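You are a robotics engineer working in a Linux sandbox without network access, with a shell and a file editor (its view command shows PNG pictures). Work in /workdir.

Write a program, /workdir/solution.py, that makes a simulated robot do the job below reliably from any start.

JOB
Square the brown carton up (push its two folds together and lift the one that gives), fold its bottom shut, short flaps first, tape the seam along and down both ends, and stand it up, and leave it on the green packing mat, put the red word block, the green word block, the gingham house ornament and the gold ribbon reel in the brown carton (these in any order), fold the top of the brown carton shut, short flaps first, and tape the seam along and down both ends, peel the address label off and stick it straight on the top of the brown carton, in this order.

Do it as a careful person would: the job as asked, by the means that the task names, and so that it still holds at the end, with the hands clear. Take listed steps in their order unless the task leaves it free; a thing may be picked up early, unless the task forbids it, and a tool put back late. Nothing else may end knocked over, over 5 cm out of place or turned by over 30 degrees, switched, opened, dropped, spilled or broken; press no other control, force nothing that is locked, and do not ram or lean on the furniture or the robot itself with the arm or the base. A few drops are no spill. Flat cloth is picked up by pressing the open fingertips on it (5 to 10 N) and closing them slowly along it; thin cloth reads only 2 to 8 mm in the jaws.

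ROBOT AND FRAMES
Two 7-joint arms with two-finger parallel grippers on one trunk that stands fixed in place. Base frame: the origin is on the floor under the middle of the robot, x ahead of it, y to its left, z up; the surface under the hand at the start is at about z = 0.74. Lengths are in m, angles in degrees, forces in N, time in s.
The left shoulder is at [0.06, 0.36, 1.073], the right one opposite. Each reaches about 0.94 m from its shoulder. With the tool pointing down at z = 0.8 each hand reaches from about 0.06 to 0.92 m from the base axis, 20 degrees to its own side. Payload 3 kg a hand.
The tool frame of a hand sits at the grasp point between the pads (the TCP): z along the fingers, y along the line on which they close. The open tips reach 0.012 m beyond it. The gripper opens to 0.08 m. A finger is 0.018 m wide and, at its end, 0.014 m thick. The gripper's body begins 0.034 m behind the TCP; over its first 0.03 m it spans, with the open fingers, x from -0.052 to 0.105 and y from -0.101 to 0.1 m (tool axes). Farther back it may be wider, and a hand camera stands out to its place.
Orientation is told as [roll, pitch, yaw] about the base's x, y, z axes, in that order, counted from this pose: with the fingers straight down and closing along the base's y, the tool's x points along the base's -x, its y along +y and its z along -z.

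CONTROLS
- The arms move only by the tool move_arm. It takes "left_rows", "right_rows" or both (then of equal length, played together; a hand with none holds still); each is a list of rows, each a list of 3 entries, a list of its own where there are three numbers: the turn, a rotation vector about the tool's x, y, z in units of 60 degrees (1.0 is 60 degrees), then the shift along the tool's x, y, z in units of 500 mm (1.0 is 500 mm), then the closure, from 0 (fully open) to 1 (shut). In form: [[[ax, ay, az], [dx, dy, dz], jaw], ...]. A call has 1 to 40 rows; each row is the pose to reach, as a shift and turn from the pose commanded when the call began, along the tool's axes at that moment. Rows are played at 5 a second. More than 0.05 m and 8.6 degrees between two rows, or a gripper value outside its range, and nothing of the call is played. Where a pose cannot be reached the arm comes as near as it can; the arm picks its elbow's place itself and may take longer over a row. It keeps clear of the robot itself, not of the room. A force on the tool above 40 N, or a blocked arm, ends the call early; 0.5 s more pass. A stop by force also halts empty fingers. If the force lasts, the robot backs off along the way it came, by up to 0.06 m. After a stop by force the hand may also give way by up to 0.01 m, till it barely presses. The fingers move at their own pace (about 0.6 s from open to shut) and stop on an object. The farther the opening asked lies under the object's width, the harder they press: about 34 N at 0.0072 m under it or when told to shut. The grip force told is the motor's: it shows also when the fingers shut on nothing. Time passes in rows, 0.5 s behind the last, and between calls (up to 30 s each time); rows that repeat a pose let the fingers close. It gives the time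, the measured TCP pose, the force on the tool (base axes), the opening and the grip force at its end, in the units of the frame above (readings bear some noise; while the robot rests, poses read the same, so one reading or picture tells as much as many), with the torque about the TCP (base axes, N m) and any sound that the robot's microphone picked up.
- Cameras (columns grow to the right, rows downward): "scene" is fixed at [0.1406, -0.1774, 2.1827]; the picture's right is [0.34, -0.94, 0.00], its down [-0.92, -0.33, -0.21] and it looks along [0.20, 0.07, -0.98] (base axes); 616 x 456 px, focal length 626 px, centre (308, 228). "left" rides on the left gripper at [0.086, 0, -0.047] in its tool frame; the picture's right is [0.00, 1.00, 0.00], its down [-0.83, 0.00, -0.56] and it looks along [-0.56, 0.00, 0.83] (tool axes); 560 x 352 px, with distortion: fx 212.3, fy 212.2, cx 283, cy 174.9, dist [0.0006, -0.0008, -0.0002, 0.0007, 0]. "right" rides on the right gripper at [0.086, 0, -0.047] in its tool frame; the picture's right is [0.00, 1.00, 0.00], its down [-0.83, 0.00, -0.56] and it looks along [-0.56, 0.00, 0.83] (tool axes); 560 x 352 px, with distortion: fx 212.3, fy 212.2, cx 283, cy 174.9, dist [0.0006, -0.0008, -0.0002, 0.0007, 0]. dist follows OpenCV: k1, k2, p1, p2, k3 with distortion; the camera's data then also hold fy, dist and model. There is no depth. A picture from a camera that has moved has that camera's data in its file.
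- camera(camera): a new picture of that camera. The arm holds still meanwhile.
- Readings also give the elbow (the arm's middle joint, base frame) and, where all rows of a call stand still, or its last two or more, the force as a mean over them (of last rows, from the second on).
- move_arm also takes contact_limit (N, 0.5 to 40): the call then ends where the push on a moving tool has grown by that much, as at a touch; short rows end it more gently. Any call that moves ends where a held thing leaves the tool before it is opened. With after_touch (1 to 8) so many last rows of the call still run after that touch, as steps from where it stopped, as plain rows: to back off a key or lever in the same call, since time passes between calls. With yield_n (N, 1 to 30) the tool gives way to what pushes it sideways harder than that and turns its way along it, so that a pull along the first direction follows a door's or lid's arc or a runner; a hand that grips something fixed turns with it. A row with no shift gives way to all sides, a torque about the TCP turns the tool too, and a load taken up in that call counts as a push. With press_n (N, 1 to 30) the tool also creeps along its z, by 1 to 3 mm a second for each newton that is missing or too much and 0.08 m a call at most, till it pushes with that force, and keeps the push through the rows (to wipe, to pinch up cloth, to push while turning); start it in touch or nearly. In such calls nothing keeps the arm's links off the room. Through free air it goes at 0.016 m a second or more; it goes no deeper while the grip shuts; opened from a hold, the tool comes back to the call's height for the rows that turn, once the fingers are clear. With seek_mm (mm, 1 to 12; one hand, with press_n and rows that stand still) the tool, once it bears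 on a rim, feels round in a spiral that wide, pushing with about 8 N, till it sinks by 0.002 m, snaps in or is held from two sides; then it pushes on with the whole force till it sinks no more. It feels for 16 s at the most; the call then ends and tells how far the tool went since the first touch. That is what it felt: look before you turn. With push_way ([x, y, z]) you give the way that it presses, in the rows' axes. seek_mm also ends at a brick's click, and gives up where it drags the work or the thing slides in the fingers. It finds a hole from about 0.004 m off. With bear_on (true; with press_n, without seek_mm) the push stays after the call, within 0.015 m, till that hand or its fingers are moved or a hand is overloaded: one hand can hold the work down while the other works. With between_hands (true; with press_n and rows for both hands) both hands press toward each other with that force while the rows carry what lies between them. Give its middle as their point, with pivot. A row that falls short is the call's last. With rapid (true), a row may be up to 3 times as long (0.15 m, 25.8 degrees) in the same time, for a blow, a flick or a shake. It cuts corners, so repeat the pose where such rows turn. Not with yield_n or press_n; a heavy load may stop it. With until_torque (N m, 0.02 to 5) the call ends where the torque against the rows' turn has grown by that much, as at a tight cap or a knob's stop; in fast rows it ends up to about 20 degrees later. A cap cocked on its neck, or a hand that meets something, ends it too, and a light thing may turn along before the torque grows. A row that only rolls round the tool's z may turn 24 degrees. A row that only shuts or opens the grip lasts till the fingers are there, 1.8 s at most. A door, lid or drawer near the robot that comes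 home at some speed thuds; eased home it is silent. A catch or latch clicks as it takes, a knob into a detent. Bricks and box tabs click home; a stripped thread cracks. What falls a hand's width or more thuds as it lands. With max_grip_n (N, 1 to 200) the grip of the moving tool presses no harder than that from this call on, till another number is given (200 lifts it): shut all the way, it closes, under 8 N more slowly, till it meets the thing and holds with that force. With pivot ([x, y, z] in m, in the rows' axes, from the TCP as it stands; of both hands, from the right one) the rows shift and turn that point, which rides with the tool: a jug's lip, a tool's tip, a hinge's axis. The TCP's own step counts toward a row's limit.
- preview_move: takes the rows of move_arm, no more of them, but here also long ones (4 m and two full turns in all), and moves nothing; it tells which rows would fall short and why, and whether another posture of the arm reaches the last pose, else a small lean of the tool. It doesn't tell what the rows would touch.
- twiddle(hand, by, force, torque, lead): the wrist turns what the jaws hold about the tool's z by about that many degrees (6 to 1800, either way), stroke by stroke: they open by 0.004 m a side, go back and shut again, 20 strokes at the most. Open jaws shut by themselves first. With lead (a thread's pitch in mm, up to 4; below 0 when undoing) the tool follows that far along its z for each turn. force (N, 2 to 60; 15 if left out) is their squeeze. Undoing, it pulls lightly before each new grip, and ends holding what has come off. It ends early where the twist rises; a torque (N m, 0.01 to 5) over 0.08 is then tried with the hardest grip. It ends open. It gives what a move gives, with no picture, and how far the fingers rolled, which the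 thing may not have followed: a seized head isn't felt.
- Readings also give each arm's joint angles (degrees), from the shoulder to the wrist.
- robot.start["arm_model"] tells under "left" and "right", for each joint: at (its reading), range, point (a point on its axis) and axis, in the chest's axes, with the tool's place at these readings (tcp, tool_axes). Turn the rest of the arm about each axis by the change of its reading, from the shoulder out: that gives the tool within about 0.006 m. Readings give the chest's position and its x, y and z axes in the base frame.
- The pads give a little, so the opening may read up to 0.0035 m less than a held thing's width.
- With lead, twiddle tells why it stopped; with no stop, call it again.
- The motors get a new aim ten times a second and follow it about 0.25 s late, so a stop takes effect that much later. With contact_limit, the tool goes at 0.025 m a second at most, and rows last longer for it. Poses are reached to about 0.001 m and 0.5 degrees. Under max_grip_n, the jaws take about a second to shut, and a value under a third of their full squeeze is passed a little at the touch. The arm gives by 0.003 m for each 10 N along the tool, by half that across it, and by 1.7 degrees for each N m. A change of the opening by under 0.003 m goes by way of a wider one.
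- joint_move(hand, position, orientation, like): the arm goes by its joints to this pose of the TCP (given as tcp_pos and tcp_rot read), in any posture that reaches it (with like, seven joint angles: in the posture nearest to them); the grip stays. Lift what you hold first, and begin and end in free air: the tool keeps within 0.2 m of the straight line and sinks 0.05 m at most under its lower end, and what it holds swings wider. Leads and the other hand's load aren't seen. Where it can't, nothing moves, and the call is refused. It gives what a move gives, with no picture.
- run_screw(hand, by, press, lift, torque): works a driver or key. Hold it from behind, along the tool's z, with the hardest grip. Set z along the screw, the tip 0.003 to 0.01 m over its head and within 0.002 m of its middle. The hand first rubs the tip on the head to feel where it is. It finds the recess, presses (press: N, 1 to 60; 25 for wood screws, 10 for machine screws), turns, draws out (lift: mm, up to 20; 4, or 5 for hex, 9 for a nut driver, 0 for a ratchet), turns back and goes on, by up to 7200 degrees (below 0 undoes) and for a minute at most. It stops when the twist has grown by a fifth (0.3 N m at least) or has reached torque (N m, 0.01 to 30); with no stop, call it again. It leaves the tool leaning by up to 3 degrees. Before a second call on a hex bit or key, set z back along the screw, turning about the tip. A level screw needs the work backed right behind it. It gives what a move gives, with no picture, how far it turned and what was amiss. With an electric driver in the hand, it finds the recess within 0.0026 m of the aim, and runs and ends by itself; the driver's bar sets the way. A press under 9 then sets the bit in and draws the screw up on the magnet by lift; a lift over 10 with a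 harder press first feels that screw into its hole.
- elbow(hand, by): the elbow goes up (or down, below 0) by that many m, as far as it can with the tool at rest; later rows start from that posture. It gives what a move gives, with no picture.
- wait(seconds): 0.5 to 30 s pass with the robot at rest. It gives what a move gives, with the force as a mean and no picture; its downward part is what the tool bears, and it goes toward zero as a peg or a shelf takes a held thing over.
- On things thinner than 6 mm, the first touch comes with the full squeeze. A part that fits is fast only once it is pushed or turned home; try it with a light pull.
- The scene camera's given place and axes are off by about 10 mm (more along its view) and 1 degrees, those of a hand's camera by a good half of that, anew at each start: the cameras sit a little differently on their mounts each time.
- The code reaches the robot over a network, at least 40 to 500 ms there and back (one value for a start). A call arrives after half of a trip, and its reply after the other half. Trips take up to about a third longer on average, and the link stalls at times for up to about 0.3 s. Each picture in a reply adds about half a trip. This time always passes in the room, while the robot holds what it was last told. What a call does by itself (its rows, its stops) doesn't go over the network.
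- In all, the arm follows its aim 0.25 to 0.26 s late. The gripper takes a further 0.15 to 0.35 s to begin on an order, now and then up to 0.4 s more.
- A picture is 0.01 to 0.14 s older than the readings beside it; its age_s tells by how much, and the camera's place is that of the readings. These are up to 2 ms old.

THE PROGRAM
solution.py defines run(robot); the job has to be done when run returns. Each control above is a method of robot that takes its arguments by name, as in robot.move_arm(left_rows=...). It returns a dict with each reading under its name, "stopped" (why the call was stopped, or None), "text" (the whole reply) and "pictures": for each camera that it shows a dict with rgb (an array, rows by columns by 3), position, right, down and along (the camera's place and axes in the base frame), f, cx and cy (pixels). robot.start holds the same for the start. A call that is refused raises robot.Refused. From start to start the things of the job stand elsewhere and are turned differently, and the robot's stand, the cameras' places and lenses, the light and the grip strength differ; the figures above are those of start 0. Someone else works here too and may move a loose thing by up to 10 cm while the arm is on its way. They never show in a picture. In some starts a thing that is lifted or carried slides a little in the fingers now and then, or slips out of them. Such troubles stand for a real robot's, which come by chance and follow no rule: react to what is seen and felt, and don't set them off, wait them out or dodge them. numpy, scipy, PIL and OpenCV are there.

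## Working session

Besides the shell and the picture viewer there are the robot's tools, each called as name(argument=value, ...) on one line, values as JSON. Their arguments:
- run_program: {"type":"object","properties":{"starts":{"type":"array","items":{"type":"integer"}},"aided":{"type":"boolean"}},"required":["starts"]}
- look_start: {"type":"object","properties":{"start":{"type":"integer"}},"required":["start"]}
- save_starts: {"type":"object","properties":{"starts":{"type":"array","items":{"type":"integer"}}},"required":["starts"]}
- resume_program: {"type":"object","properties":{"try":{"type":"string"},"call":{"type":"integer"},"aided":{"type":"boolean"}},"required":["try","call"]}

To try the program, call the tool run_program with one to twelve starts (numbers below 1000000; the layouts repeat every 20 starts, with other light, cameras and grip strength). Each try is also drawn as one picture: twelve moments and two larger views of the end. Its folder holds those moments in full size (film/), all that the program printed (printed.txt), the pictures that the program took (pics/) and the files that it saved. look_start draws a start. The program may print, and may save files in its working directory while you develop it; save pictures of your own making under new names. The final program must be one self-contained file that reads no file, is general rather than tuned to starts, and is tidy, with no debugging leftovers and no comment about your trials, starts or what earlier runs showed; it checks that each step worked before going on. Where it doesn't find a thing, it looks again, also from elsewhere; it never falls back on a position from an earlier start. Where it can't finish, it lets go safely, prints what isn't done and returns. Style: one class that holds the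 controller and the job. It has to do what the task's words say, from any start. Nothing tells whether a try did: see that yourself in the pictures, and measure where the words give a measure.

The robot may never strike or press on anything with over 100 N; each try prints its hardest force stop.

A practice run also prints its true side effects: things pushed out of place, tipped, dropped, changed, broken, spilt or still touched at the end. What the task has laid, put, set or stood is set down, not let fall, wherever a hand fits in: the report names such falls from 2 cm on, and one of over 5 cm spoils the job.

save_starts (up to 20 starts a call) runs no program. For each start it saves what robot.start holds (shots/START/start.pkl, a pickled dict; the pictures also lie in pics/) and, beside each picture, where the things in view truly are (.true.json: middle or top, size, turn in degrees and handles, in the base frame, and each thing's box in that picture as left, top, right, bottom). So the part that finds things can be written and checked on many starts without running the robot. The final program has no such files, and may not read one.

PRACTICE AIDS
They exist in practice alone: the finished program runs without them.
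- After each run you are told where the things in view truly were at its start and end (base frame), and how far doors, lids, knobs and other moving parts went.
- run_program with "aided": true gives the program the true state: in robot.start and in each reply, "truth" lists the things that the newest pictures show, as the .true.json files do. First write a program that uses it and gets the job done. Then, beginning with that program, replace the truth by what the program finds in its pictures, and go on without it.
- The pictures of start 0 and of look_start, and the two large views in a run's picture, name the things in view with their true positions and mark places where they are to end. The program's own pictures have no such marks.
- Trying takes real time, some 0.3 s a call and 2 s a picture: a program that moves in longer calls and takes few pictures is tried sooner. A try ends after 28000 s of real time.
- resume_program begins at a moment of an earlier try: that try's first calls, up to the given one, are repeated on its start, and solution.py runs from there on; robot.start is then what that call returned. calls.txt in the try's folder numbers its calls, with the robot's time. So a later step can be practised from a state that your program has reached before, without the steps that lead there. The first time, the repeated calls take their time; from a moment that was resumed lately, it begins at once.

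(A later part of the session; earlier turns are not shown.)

View /workdir/view/a.png

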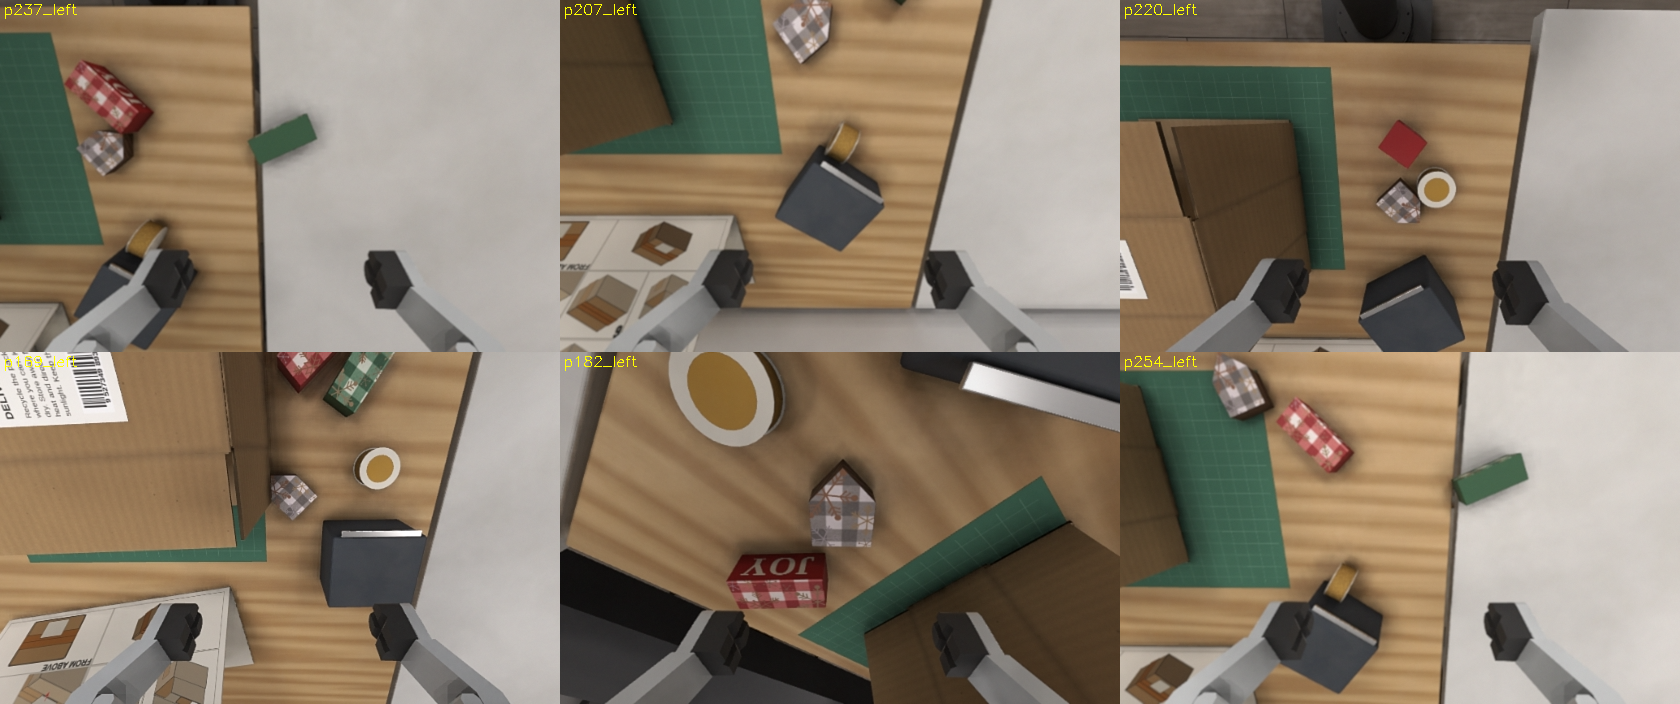

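```bash
cd /workdir; wc -l src/*.py; cat src/p0*.py src/p1*.py
```

```text
  269 src/p0.py
  170 src/p1.py
  287 src/p2.py
  151 src/p3.py
  153 src/p4.py
  169 src/p5.py
  128 src/p6.py
  106 src/p7.py
   96 src/p8.py
    4 src/p9.py
 1533 total
"""Set up a flat carton, pack it, tape it shut and label it, with two arms."""
import contextlib
import itertools

import cv2
import numpy as np
from scipy import ndimage, optimize
from scipy.spatial.transform import Rotation

X, Y, Z = np.eye(3)
HANDS = ('left', 'right')
SIDE = {'left': -1, 'right': 1}
DOWN = np.diag([-1.0, 1.0, -1.0])
SHOULDER = {hand: np.array([0.06, -0.36 * SIDE[hand], 1.073]) for hand in HANDS}
TABLE = 0.74
BERTH = 0.012

# The hand camera's place in the tool frame, and the axes (right, down, along)
# of the part of its picture that the fingers leave free.
LENS = np.array([0.086, 0.0, -0.047])
LENS_AXES = np.array([[0, 1, 0], [-0.914, 0, -0.407], [-0.407, 0, 0.914]]).T

# The carton: half its length and width over the walls, and its parts.
HALF_L, HALF_W = 0.1125, 0.078
FLAP, BOARD = 0.074, 0.003
LONG_HINGE, SHORT_HINGE = 0.051, 0.047
FLAT_L, FLAT_W, SLOT = 0.37, 0.248, 0.15
FLOOR = TABLE + 0.0075
LYING, UPENDED, UPRIGHT = TABLE + 0.078, TABLE + 0.126, TABLE + 0.0525  # heights of its centre
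OPEN_END, SHUT_END = 0.125, 0.0525  # from its centre to an end
LONG, SHORT = True, False

# Where the hands squeeze its end walls: across and up from their middles, and the hands' pitch and tilts.
PLAIN_HOLD = (0, 0.033, 0, (15, 15))
ROLL_HOLDS = ((-0.028, 0.05, -25, (38, 38)), (0.05, 0.025, 62, (38, 36)), (0.025, 0.053, 60, (38, 27)))

MAT = [(-0.16, -0.2), (0.16, -0.2), (0.16, 0.2), (-0.16, 0.2)]
HOUSE = [(-0.034, -0.025), (0.01, -0.025), (0.034, 0), (0.01, 0.025), (-0.034, 0.025)]
LABEL = [(-0.045, -0.03), (0.045, -0.03), (0.045, 0.03), (-0.045, 0.03)]
LABEL_HEIGHT = TABLE + 0.075

# The tape gun, in its own frame: the origin on the handle, x toward the nose, y toward the roll.
ROLLER = np.array([0.236, -0.0305, 0.0])
GUN_GRIP, GUN_TILT, GUN_HEIGHT = 0.0525, 17, TABLE + 0.029
ROLLER_IN_HAND = np.array([-0.1755, -0.0305, 0.0536])

# Joint angles from which the arms can roll the carton away from the robot or toward it.
ROLL_POSTURES = {90: {'left': [8, 15, 27, 137, 79, 26, -129], 'right': [4, 7, -6, 146, 60, 48, -140]},
                 -90: {'left': [12, 30, 15, 105, 50, 85, -66], 'right': [-3, 28, 0, 106, 33, 103, -86]}}

# The right arm's joint angles for taping, with its elbow out of the left hand's way.
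TAPING_POSTURE = [-28, 33, 46, 92, 48, 95, 35]

# The things to pack: length, width and height.
ITEMS = {
    'red word block': (0.085, 0.04, 0.036),
    'green word block': (0.085, 0.04, 0.036),
    'gingham house ornament': (0.068, 0.05, 0.022),
    'gold ribbon reel': (0.054, 0.054, 0.028),
}

# Where each goes in the carton, in this order. The hand has little room in there, and comes
# with its camera away from the robot (0) or toward it (180). Seen from that side: along, across,
# height over the floor, the thing's roll and yaw, and the hand's pitch.
SLOTS = {
    'red word block': (180, -0.027, 0.003, 0.013, -18, 0, 28),
    'green word block': (0, -0.022, 0.003, 0.014, -10, 14, 24),
    'gingham house ornament': (0, 0.003, 0.003, 0.04, 0, 0, 16),
    'gold ribbon reel': (0, 0.0, 0.003, 0.062, 0, 0, 8),
}

# Each thing as rounded boxes in its own frame:
# x, y, half length, half width, radius, height.
SHAPES = {name: [(0, 0, a / 2, b / 2, 0, c)] for name, (a, b, c) in ITEMS.items()}
SHAPES['gold ribbon reel'] = [(0, 0, 0, 0, 0.027, 0.028)]
SHAPES['label feeder'] = [(0.038, 0, 0.059, 0.06, 0, 0.075), (0, 0, 0.045, 0.03, 0, 0.076)]
SHAPES['tape gun'] = [(0.005, 0, 0.06, 0.012, 0, 0.045), (0.155, -0.02, 0.095, 0.027, 0, 0.058),
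                      (0.12, 0.026, 0, 0, 0.052, 0.058)]
SHAPES['open carton'] = [(0, 0, HALF_L + 0.055, HALF_W, 0, 0.153), (0, 0, HALF_L, HALF_W + 0.055, 0, 0.157)]

# Points on the outside of a hand, in the tool frame, without the fingers.
HAND_HULL = np.array(
    list(itertools.product((-0.025, 0.025), np.linspace(-0.102, 0.102, 9), np.linspace(-0.036, -0.1, 4)))
    + [(x, y, z) for x, z in ((-0.052, -0.04), (-0.052, -0.08), (0.05, -0.06), (0.075, -0.045),
                              (0.103, -0.035), (0.113, -0.06)) for y in (-0.02, 0.02)])


class Trouble(Exception):
    """A step did not work and the job cannot go on."""


def vec(*parts):
    return np.array(parts, float)


def unit(v):
    return np.asarray(v, float) / np.linalg.norm(v)


def cos(deg):
    return np.cos(np.radians(deg))


def sin(deg):
    return np.sin(np.radians(deg))


def heading(deg):
    return vec(cos(deg), sin(deg), 0)


def bearing(v):
    return np.degrees(np.arctan2(v[1], v[0]))


def wrap(deg, period=360):
    return (deg + period / 2) % period - period / 2


def level(p, z=0.0):
    return vec(p[0], p[1], z)


def turn(axis, deg):
    return Rotation.from_rotvec(unit(axis) * np.radians(deg)).as_matrix()


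def axes(z, x):
    """The tool's axes with the fingers along z and the camera's side toward x."""
    z = unit(z)
    x = unit(x - z * (x @ z))
    return np.column_stack([x, np.cross(z, x), z])


def leaning(inward, tilt, camera=-1):
    """The hand leans back from `inward`; its camera is outside (-1) or inside (1)."""
    return axes(inward * sin(tilt) - Z * cos(tilt), camera * inward)


def tip_edge(R, toward):
    """From the TCP to the edge of the fingertips that lies farthest `toward`."""
    return R @ vec(0.009 * np.clip(8 * (R[:, 0] @ toward), -1, 1), 0, 0.012)


def wrist_offset(hand, p, R):
    """From the shoulder to the wrist."""
    return p - 0.21 * R[:, 2] - SHOULDER[hand]


def within_reach(hand, p, R):
    """The position, drawn toward the shoulder where the arm would be stretched."""
    arm = wrist_offset(hand, p, R)
    return p - unit(arm) * max(np.linalg.norm(arm) - 0.79, 0)


def view_pose(eye, target, right):
    """The tool's pose at which its camera looks from `eye` at `target`."""
    along = unit(target - eye)
    right = unit(right - along * (right @ along))
    camera = np.column_stack([right, np.cross(along, right), along])
    R = Rotation.from_matrix(camera @ LENS_AXES.T).as_matrix()
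    return eye - R @ LENS, R


def hand_points(p, R, jaw):
    gap = 0.04 * (1 - jaw)
    fingers = [(x, side * (gap + y), z) for x in (-0.009, 0.009) for side in (-1, 1)
               for y, z in ((0, 0.012), (0.014, 0.012), (0.02, -0.01), (0.026, -0.03))]
    return p + np.vstack([HAND_HULL, fingers]) @ R.T


def clearance(points, things):
    """The least distance of the points (last axis but one) from the things."""
    least = np.full(points.shape[:-1], 1.0)
    for name, (place, yaw) in things.items():
        a, b = (points - place) @ heading(yaw), (points - place) @ heading(yaw + 90)
        for x, y, half_x, half_y, radius, height in SHAPES[name]:
            dx, dy = abs(a - x) - half_x, abs(b - y) - half_y
            aside = np.hypot(np.maximum(dx, 0), np.maximum(dy, 0)) + np.minimum(np.maximum(dx, dy), 0)
            least = np.minimum(least, np.maximum(aside - radius, points[..., 2] - TABLE - height))
    return least.min(axis=-1)


def ramp(value, low, high):
    return np.clip((value - low) / (high - low), 0, 1)


def blur(image, sigma):
    return cv2.GaussianBlur(image, (0, 0), sigma)


def box(x0, x1, y0, y1):
    return [(x0, y0), (x1, y0), (x1, y1), (x0, y1)]


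def ring(radius, x=0.0, y=0.0):
    return [(x + radius * cos(a), y + radius * sin(a)) for a in range(0, 360, 15)]


def along_rims(polygons, spacing):
    """Points spread along the sides of closed polygons, and the sides' direction at each."""
    starts = polygons.reshape(-1, 3)
    sides = np.roll(polygons, -1, axis=-2).reshape(-1, 3) - starts
    lengths = np.linalg.norm(sides, axis=1)
    counts = np.maximum(np.round(lengths / spacing), 1).astype(int)
    side = np.repeat(np.arange(len(sides)), counts)
    share = (np.arange(len(side)) - (np.cumsum(counts) - counts)[side] + 0.5) / counts[side]
    return starts[side] + sides[side] * share[:, None], (sides / lengths[:, None])[side]


def project(view, points):
    """The picture's columns and rows of the points."""
    local = (points - view['eye']).astype(np.float32) @ view['axes'].astype(np.float32)
    depth = np.maximum(local[..., 2], 0.01)
    return view['cx'] + view['f'] * local[..., 0] / depth, view['cy'] + view['fy'] * local[..., 1] / depth


def sample(view, cue, points, sigma=0.0):
    """One of a view's maps at the points; 0 outside the picture."""
    if (cue, sigma) not in view:
        view[cue, sigma] = blur(view[cue], sigma) if sigma else view[cue]
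    columns, rows = (np.atleast_2d(part).astype(np.float32) for part in project(view, points))
    return cv2.remap(view[cue, sigma], columns, rows, cv2.INTER_LINEAR).reshape(points.shape[:-1])


def unhidden(eye, points, faces):
    """Which points none of the rectangular faces hides from the eye."""
    corner, a, b = faces[:, 0], faces[:, 1] - faces[:, 0], faces[:, 3] - faces[:, 0]
    normal = np.cross(a, b)
    bases = np.linalg.inv(np.stack([a, b, normal / np.linalg.norm(normal, axis=1, keepdims=True)], axis=1))
    near, far = (eye - corner)[:, None] @ bases, (points - corner[:, None]) @ bases
    behind = (near[..., 2] * far[..., 2] < 0) & (abs(far[..., 2]) > 0.004)
    spots = near + (far - near) * near[..., 2:] / (near[..., 2:] - far[..., 2:] + 1e-12)
    return ~(behind & (abs(spots[..., :2] - 0.5) < 0.505).all(axis=2)).any(axis=0)


def reframed(view, source, target):
    """The view as it would be if the camera had moved along with a pose from `source` to `target`."""
    T = target[1] @ source[1].T
    return {**view, 'eye': target[0] + T @ (view['eye'] - source[0]), 'axes': T @ view['axes']}


# A probe is (cue, points, weights): it scores the weighted sum of that map of a view at the points.

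def area(cue, points, weight):
    return [(cue, points, np.full(len(points), weight / max(len(points), 1)))]


def contrast(cue, points, outward, gap, weight):
    return area(cue, points - gap * outward, weight) + area(cue, points + gap * outward, -weight)


def edges(view, points, ways, weight):
    (u0, v0), (u1, v1) = project(view, points), project(view, points + 0.002 * ways)
    angle = 2 * np.arctan2(u1 - u0, v0 - v1)
    weight /= max(len(points), 1)
    return [('edge cos', points, weight * np.cos(angle)), ('edge sin', points, weight * np.sin(angle))]


def outline(view, place, yaw, shape, top, spacing, foot=None):
    """Points on a prism's outline, its direction there and the way out of it.

    Given a `foot`, the sides that face the camera count as part of the prism.
    """
    points, ways = along_rims(np.array([level(p, top) for p in shape]) @ turn(Z, yaw).T + level(place), spacing)
    outward = np.cross(ways, Z)
    if foot is not None:
        points[((view['eye'] - points) * outward).sum(axis=1) > 0, 2] = foot
    return points, ways, outward
class Packer:
    """The controller of the two arms, and the job."""

    def __init__(self, robot):
        self.robot = robot
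        self.read = dict(robot.start)
        self.aim = {hand: self.pose(hand) for hand in HANDS}
        self.jaw = {hand: 0.0 for hand in HANDS}
        self.sounds = ''
        self.mount = {hand: np.zeros(6) for hand in HANDS}
        self.things = {}
        self.mat = self.carried = None
        # What a step learns from its failures: the room to keep from things, and the grasps that were blocked.
        self.berth, self.blocked = BERTH, []
        # The tape gun: where it came from, its readings in free air, and how far it has slid and slewed.
        self.gun_home = self.gun_weight = self.gun_width = None
        self.gun_slide = self.gun_sag = 0.0
        # The carton: its centre, the way of its length (from the left hand to the right), the angles by
        # which the flaps of the working end are folded in, and the distance of the other end.
        self.centre = self.u = None
        self.flaps = {(long, hand): 0 for long in (LONG, SHORT) for hand in HANDS}
        self.depth = OPEN_END

    # ------------------------------------------------------------ controller

    def call(self, control, **args):
        reply = getattr(self.robot, control)(**args)
        self.read.update(reply)
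        self.sounds += ' '.join(line for line in reply['text'].split('\n') if 'heard' in line)
        return reply

    def pose(self, hand):
        R = Rotation.from_euler('xyz', self.read[hand + '_tcp_rot'], degrees=True).as_matrix()
        return vec(*self.read[hand + '_tcp_pos']), R @ DOWN

    def force(self, hand):
        """The mean force on the tool over the still rows that ended the last call."""
        return vec(*self.read[hand + '_mean force'])

    def move(self, left=None, right=None, speed=0.22, spin=40, still=0, **options):
        """Takes the hands through waypoints (position, axes[, jaw]), both in step."""
        paths = {hand: [path] if isinstance(path, tuple) else list(path)
                 for hand, path in zip(HANDS, (left, right)) if path is not None}
        rows = {hand: [] for hand in paths}
        last = {hand: (*self.aim[hand], self.jaw[hand]) for hand in paths}
        for points in zip(*paths.values()):
            goal = {hand: (*point, last[hand][2])[:3] for hand, point in zip(paths, points)}
            twist = {h: Rotation.from_matrix(last[h][1].T @ goal[h][1]).as_rotvec() for h in paths}
            seconds = max(max(np.linalg.norm(goal[h][0] - last[h][0]) / speed,
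                              np.degrees(np.linalg.norm(twist[h])) / spin) for h in paths)
            count = max(1, int(np.ceil(5 * seconds - 1e-6)))
            for hand in paths:
                (p, R, _), (q, _, jaw) = last[hand], goal[hand]
                rows[hand] += [(p + (q - p) * k, R @ Rotation.from_rotvec(twist[hand] * k).as_matrix(), jaw)
                               for k in np.arange(1, count + 1) / count]
            last = goal
        for hand in paths:
            rows[hand] += rows[hand][-1:] * still
        total = len(rows[hand])
        for part in np.array_split(np.arange(total), -(-total // 40)):
            reply = self.play({hand: [rows[hand][i] for i in part] for hand in paths}, options)
            if reply['stopped']:
                break
        return reply

    def play(self, rows, options):
        args = {}
        for hand, poses in rows.items():
            p0, R0 = self.aim[hand]
            args[hand + '_rows'] = [
                [(Rotation.from_matrix(R0.T @ R).as_rotvec(degrees=True) / 60).tolist(),
                 (R0.T @ (p - p0) / 0.5).tolist(), float(jaw)] for p, R, jaw in poses]
        reply = self.call('move_arm', **args, **options)
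        short = 'out of reach' in reply['text']
        for hand, poses in rows.items():
            self.aim[hand], self.jaw[hand] = poses[-1][:2], poses[-1][2]
            if reply['stopped'] or short or 'press_n' in options:
                p, R = self.pose(hand)
                give = R.T @ vec(*reply[hand + '_contact_force']) * vec(0.00015, 0.00015, 0.0003)
                self.aim[hand] = p - R @ give, R
        if short:
            raise Trouble('a pose is out of reach')
        if reply['stopped'] and 'contact_limit' not in options:
            raise Trouble('a move was stopped: ' + reply['stopped'])
        return reply

    def move_one(self, hand, path, **options):
        return self.move(**{hand: path}, **options)

    def move_both(self, place, steps, **options):
        """Takes each hand through place(hand, *step) for all steps."""
        return self.move(*([place(hand, *step) for step in steps] for hand in HANDS), **options)

    def feel_to(self, hand, pose, limit, slack=0.0):
        """Moves to a pose, feeling for anything in the way; tells whether the hand came within `slack` of it."""
        stopped = self.move_one(hand, pose, contact_limit=limit)['stopped']
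        return not stopped or np.linalg.norm(self.pose(hand)[0] - pose[0]) < slack

    def shifted(self, hand, by):
        p, R = self.aim[hand]
        return p + by, R

    def grip(self, hand, jaw, **options):
        self.move_one(hand, (*self.aim[hand], jaw), still=2, **options)
        return self.read[hand + '_grip_width']

    def joint_move(self, hand, pose, like=None):
        """Goes by the joints into the posture nearest to `like`; tells whether there is a way."""
        p, R = pose[:2]
        rpy = Rotation.from_matrix(R @ DOWN).as_euler('xyz', degrees=True)
        if like is None:
            azimuth = bearing(wrist_offset(hand, p, R))
            yaw = wrap(bearing(-R[:, 0]) - 50 * SIDE[hand]) + 50 * SIDE[hand]
            like = [SIDE[hand] * azimuth, 15, 0, 125, 0, 50, SIDE[hand] * (azimuth - yaw)]
        try:
            reply = self.call('joint_move', hand=hand, position=p.tolist(), orientation=rpy.tolist(),
                              like=[float(q) for q in like])
        except self.robot.Refused:
            return False
        self.aim[hand] = self.pose(hand) if reply['stopped'] else (p, R)
        if reply['stopped']:
            raise Trouble('a move was stopped: ' + reply['stopped'])
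        return True

    def swing(self, hand, pose, like=None):
        """Goes through free air to a pose, by a detour if there is no direct way."""
        start, goal = self.aim[hand][0], pose[0]
        halfway = level((start + goal) / 2, max(start[2], goal[2], self.free_height()) + 0.06)
        for detour in (None, (halfway, DOWN), (halfway - SIDE[hand] * 0.12 * Y + 0.06 * Z, DOWN)):
            if (not detour or self.joint_move(hand, detour)) and self.joint_move(hand, pose, like):
                return
        raise Trouble('the %s arm finds no way' % hand)

    def free_height(self):
        """The height at which a hand passes over all that is on the table."""
        return (TABLE + 0.05 if self.centre is None else self.centre[2]) + 0.185

    def rise(self, *hands):
        """Lifts the hands to the free height, draws each to its own side and opens the empty ones."""
        paths = {}
        for hand in hands:
            p, R = self.aim[hand]
            p = level(p, max(p[2], self.free_height()))
            paths[hand] = [(within_reach(hand, p, R), R),
                           (within_reach(hand, p - SIDE[hand] * 0.05 * Y, R), R, float(self.jaw[hand] == 1))]
        self.move(**paths)

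    def hover(self, place, step, postures=None):
        """Swings both hands to over place(hand, *step), well apart, and takes them there."""
        goal = {hand: place(hand, *step) for hand in HANDS}
        over = {hand: (within_reach(hand, level(p, max(p[2], self.free_height())), R), R, jaw)
                for hand, (p, R, jaw) in goal.items()}
        for hand in sorted(HANDS, key=lambda h: SIDE[h] * (goal[h][0] - self.aim[h][0])[1]):
            p, R, _ = over[hand]
            self.swing(hand, (p - SIDE[hand] * 0.06 * Y, R), postures and postures[hand])
        self.move(**{hand: [over[hand], goal[hand]] for hand in HANDS})

    def lower(self, place, steps):
        """Takes both hands down beside the carton, feeling for anything in the way."""
        if self.move_both(place, steps, contact_limit=9)['stopped']:
            self.berth += 0.015
            raise Trouble('something is in the way of the hands')

    def rest_pose(self, hand):
        return vec(0.45, self.mat[1] + (0.42 if hand == 'left' else -0.36), 1.08), DOWN

    def park(self, hand):
        if np.linalg.norm(self.aim[hand][0] - self.rest_pose(hand)[0]) > 0.01:
            self.swing(hand, self.rest_pose(hand))
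```

```bash
cd /workdir; cat src/p6*.py src/p7*.py
```

```text
    # --------------------------------------------------------------- packing

    @staticmethod
    def item_pose(name, middle, T, gap, pitch=None):
        """The left hand's pose on a thing whose axes T run across it, along it and up."""
        length, width, height = ITEMS[name]
        grasp = vec(0, 0.007 * (length > 0.08), height / 2 - 0.001)
        R = T @ leaning(Y, SLOTS[name][-1] if pitch is None else pitch, camera=1)
        return middle + T @ grasp, R, max(1 - (width + 2 * gap) / 0.08, 0)

    @staticmethod
    def strain(p, R):
        """What it costs the left arm to reach a pose near its limits, counted as lost room."""
        wrist = level(wrist_offset('left', p, R))
        twist = abs(wrap(bearing(R[:, 0]) - bearing(wrist) + 225))
        return (0.00002 * twist + 0.002 * max(twist - 150, 0) + 0.2 * max(0.3 - np.linalg.norm(wrist), 0)
                + 0.03 * max(R[:, 2] @ unit(wrist) - 0.3, 0))

    def item_grasp(self, name, things, loose=False):
        """The best pose for picking a thing up among the others, and the hand's room in it.

        A loose grasp may be askew, and serves only to move the thing to a better place.
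        """
        place, yaw = things[name]
        middle = level(place, TABLE + ITEMS[name][2] / 2)
        skews = range(0, 180, 20) if 'reel' in name else [0, -30, 30] + [90] * ('house' in name) if loose else [0]
        ways = [(pitch, roll) for pitch in (0, 15, 30) for roll in (0, -8, 8)] if loose else [(None, 0)]
        options = []
        for skew, side, (pitch, roll) in itertools.product(skews, (-90, 90), ways):
            pose = self.item_pose(name, middle, turn(Z, yaw + side + skew) @ turn(Y, roll), 0.01 + 0.01 * loose, pitch)
            points = hand_points(*pose)
            room = clearance(points, {other: things[other] for other in things if other != name})
            if points[:, 2].min() < TABLE + 0.003 or any(np.trace(R.T @ pose[1]) > 2.95 for R in self.blocked):
                room = min(room, 0) - 0.01
            cost = (self.strain(*pose[:2]) - min(room, 0.012) + 2 * max(0.006 - room, 0)
                    + loose * (0.003 * (skew != 0) + 0.0004 * abs(roll)))
            options.append((cost, pose, room))
        return min(options, key=lambda option: option[0])[1:]

    def packing_spot(self):
        """The place on the mat where the open carton is least in the way of picking the things up."""
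        def cost(centre):
            things = {**self.things, 'open carton': (level(centre), -90)}
            room = 0.0
            for name in SLOTS:
                free = self.item_grasp(name, things)[1]
                room += min(free, 0.015) if free > 0.006 else min(self.item_grasp(name, things, True)[1], 0.015) - 0.015
                del things[name]
            stretch = max(np.linalg.norm(level(centre - SHOULDER['left'])) - 0.75, 0)
            return 0.05 * np.linalg.norm(level(centre) - vec(0.52, -0.14, 0)) + 5 * stretch - room

        return min((level(self.mat + vec(x, y, 0), UPRIGHT) for x in np.arange(-0.07, 0.071, 0.02)
                    for y in np.arange(-0.08, 0.081, 0.02) if 0.46 < self.mat[0] + x < 0.53), key=cost)

    def check_hold(self, name):
        if self.read['left_grip_width'] < min(ITEMS[name][1], 0.036) - 0.006:
            self.carried = None
            raise Trouble('the %s is not in the hand' % name)

    def lift(self, name, pose):
        """Picks a thing up from the table with the left hand."""
        p, R, _ = pose
        self.swing('left', (level(p, self.free_height()), R))
        self.move(left=(p + 0.1 * Z, R, 0.0), speed=0.15)
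        p, R, jaw = self.follow(name, 'left', pose)
        self.move(left=(p + 0.04 * Z, R, jaw), speed=0.1)
        if not self.feel_to('left', (p, R), 5, 0.003):
            self.blocked.append(R)
            raise Trouble('something is in the way of the hand')
        self.grip('left', 1.0, max_grip_n=200)
        self.carried, self.blocked = (p, R, jaw), []
        self.check_hold(name)
        self.move(left=self.shifted('left', 0.015 * Z), speed=0.04)
        self.move(left=(level(p, self.free_height()), R), speed=0.12)
        self.check_hold(name)

    def set_down(self, pose, like=None):
        """Lowers what the left hand holds and lets it go."""
        p, R, jaw = pose
        self.swing('left', (level(p, self.free_height()), R), like)
        self.move(left=(p + 0.045 * Z, R), speed=0.1)
        if not self.feel_to('left', (p, R), 5, 0.006):
            raise Trouble('something is in the way of setting a thing down')
        slipped = self.read['left_grip_width'] < 0.01
        self.grip('left', jaw)
        self.carried = None
        self.move(left=self.shifted('left', 0.03 * Z), speed=0.04)
        self.rise('left')
        if slipped:
            raise Trouble('a thing has slipped out of the hand')

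    def make_room(self, name, things):
        """Moves a thing to a place where the hand can take it as the carton needs."""
        (p, R, jaw), _ = self.item_grasp(name, things, loose=True)
        place, yaw = things[name]
        others = {other: things[other] for other in things if other != name}
        options = []
        for x, y, angle in itertools.product(np.arange(-0.11, 0.1, 0.03), np.arange(0.22, 0.41, 0.03), range(-90, 91, 45)):
            goal, T = self.mat + vec(x, y, 0), turn(Z, angle)
            pose = goal + T @ (p - place) + 0.001 * Z, T @ R, jaw
            rooms = [clearance(hand_points(*pose), others), clearance(level(goal, TABLE)[None], others) - 0.05]
            regrasp, room = self.item_grasp(name, {**things, name: (goal, yaw + angle)})
            cost = self.strain(*pose[:2]) + self.strain(*regrasp[:2]) + 0.02 * np.linalg.norm(goal - place)
            options.append((cost - 2 * min(*rooms, 0.015) - min(room, 0.03), pose, (goal, yaw + angle)))
        _, pose, thing = min(options, key=lambda option: option[0])
        self.lift(name, (p, R, jaw))
        self.set_down(pose)
        self.things[name] = thing

    def pack(self, name):
        """Takes a thing from the table and sets it down at its place in the carton."""
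        self.park('right')
        for moves in range(3):
            self.find(name, self.things[name][0])
            things = {**self.things, 'open carton': (level(self.centre), bearing(self.u))}
            pose, room = self.item_grasp(name, things)
            if room > 0.006 or moves == 2:
                break
            self.make_room(name, things)
        self.lift(name, pose)
        facing, along, across, up, roll, yaw, _ = SLOTS[name]
        F = turn(Z, bearing(self.u) + facing)
        middle = level(self.centre, FLOOR) + F @ vec(along, across, up + ITEMS[name][2] / 2)
        self.set_down(self.item_pose(name, middle, F @ turn(Z, yaw) @ turn(Y, -roll), 0.007),
                      [45, 30, 15, 100, 0, 40, facing - 110])
        del self.things[name]
        self.find_carton()

    # ------------------------------------------------------------- labelling

    @staticmethod
    def pinch(ahead):
        """The left hand's axes for holding the label, with its far end lying `ahead`."""
        return axes(ahead * cos(55) - Z * sin(55), np.cross(ahead, Z))

    def peel_label(self):
        """Pinches the label's free end, one finger under it, and draws it off the feeder."""
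        self.park('right')
        self.find('label feeder', self.things['label feeder'][0])
        place, yaw = self.things['label feeder']
        ahead = heading(yaw)
        R = self.pinch(ahead)
        p = level(place - 0.027 * ahead, LABEL_HEIGHT + 0.003) - 0.012 * R[:, 2]
        self.swing('left', (p - 0.05 * ahead + 0.14 * Z, R),
                   [60, 38, -30, 120, 120, 16, -10] if yaw < -10 else [40, 35, -15, 110, -70, 28, -155])
        p, R = self.follow('label feeder', 'left', (p, R))
        self.move(left=(p - 0.05 * ahead, R, 0.6), speed=0.1)
        if not self.feel_to('left', (p, R), 6, 0.005):
            raise Trouble('something is in the way of the hand')
        self.move(left=(p + 0.005 * Z, R, 0.75), still=3)
        p = p + 0.011 * Z + 0.002 * ahead
        self.move(left=(p, R, 0.87), still=3)
        self.move(left=(p + 0.001 * Z, R, 1.0), still=4, max_grip_n=200)
        self.carried = p, R, 0.6
        self.move(left=self.shifted('left', -0.1 * R[:, 2]), speed=0.025)
        self.move(left=self.shifted('left', 0.1 * Z))

    def label_offset(self):
        """How the hand must shift and turn, in its own axes, to make up for how the label sits in it."""
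        p, R = self.aim['left']
        middle = p + 0.043 * R[:, 2]
        flat = vec(-0.043, 0, LABEL_HEIGHT), axes(X, -Y)
        for eye in (0.16 * self.u + 0.14 * Z, 0.13 * self.u + 0.17 * Z - 0.05 * X):
            view = reframed(self.look('right', middle + eye, middle), (p, R), flat)
            place, yaw, score = self.fit([view], self.label_model, np.zeros(3), 0, 0.02, 25, 0.05, 0.004)
            if score > 0.55:
                T = turn(Z, -yaw)
                return flat[1].T @ (T @ (flat[0] - place) - flat[0]), flat[1].T @ T @ flat[1]
        self.carried = None
        raise Trouble('the label is not in the hand')

    def lay_label(self):
        """Lays the label on the top beside the seam; the right hand pins it while the left one lets go."""
        def place(angle, up=0.0):
            reach = np.interp(angle, [12, 55], [0.071, 0.076])
            tip = middle + 0.048 * self.u + reach * (Z * sin(angle) - self.u * cos(angle))
            return tip - 0.012 * R[:, 2] + R @ shift + Z * up, R @ twist

        middle = self.centre - 0.034 * np.cross(Z, self.u) + SHUT_END * Z
        R, shift, twist = self.pinch(self.u), np.zeros(3), np.eye(3)
        self.swing('left', place(55, 0.1), [53, 35, -12, 105, 86, 37, -27])
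        self.move(left=place(55, 0.03), speed=0.1)
        shift, twist = self.label_offset()
        self.park('right')
        self.move(left=[place(55, 0.015), place(55)], speed=0.03, still=2)
        self.move(left=[place(angle) for angle in np.linspace(55, 12, 7)], speed=0.02, still=2)

        R = leaning(-self.u, 40)
        p = middle + 0.042 * self.u - tip_edge(R, -Z)
        self.swing('right', (p + 0.1 * self.u + 0.14 * Z, R))
        self.move(right=[(p + 0.04 * self.u + 0.04 * Z, R, 0.85), (p + 0.01 * Z, R)], speed=0.08)
        self.move(right=(p - 0.008 * Z, R), contact_limit=5)
        self.grip('left', 0.8)
        self.carried = None
        self.move(left=self.shifted('left', -0.045 * self.u), speed=0.01)
        self.move(right=(p + 0.02 * Z, R), speed=0.03)
        self.rise(*HANDS)

    def label_on_top(self):
        """The label's middle and yaw on the carton's top, or None."""
        top = self.centre + SHUT_END * Z
        for attempt in range(2):
            views = [reframed(view, (top, DOWN), (level(top, LABEL_HEIGHT), DOWN))
                     for view in self.look_at(top, attempt)]
            place, yaw, score = self.fit(views, self.label_model, level(top), bearing(self.u), 0.09, 45, 0.05)
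            if score > 0.7:
                return level(place, top[2]), yaw
        return None

    def press_label(self):
        found = self.label_on_top()
        if not found:  # It may still cling to the finger.
            self.park('right')
            self.grip('left', 1.0, max_grip_n=200)
            self.lay_label()
            raise Trouble('the label was not on the carton')
        middle, yaw = found
        R = leaning(heading(yaw), 8)
        self.park('right')
        spots = [middle + heading(yaw) * along - tip_edge(R, -Z) for along in np.linspace(0.036, -0.036, 6)]
        self.swing('left', (spots[0] + 0.1 * Z, R))
        for p in spots:
            self.move(left=(p + 0.01 * Z, R, 0.72), speed=0.1)
            self.move(left=(p - 0.008 * Z, R), contact_limit=6)
            self.move(left=(p + 0.01 * Z, R), speed=0.05)
        self.rise('left')
        if abs(wrap(yaw - bearing(self.u))) > 6:
            raise Trouble('the label is askew')

    def label(self):
        if not self.carried:
            self.peel_label()
        self.lay_label()
```

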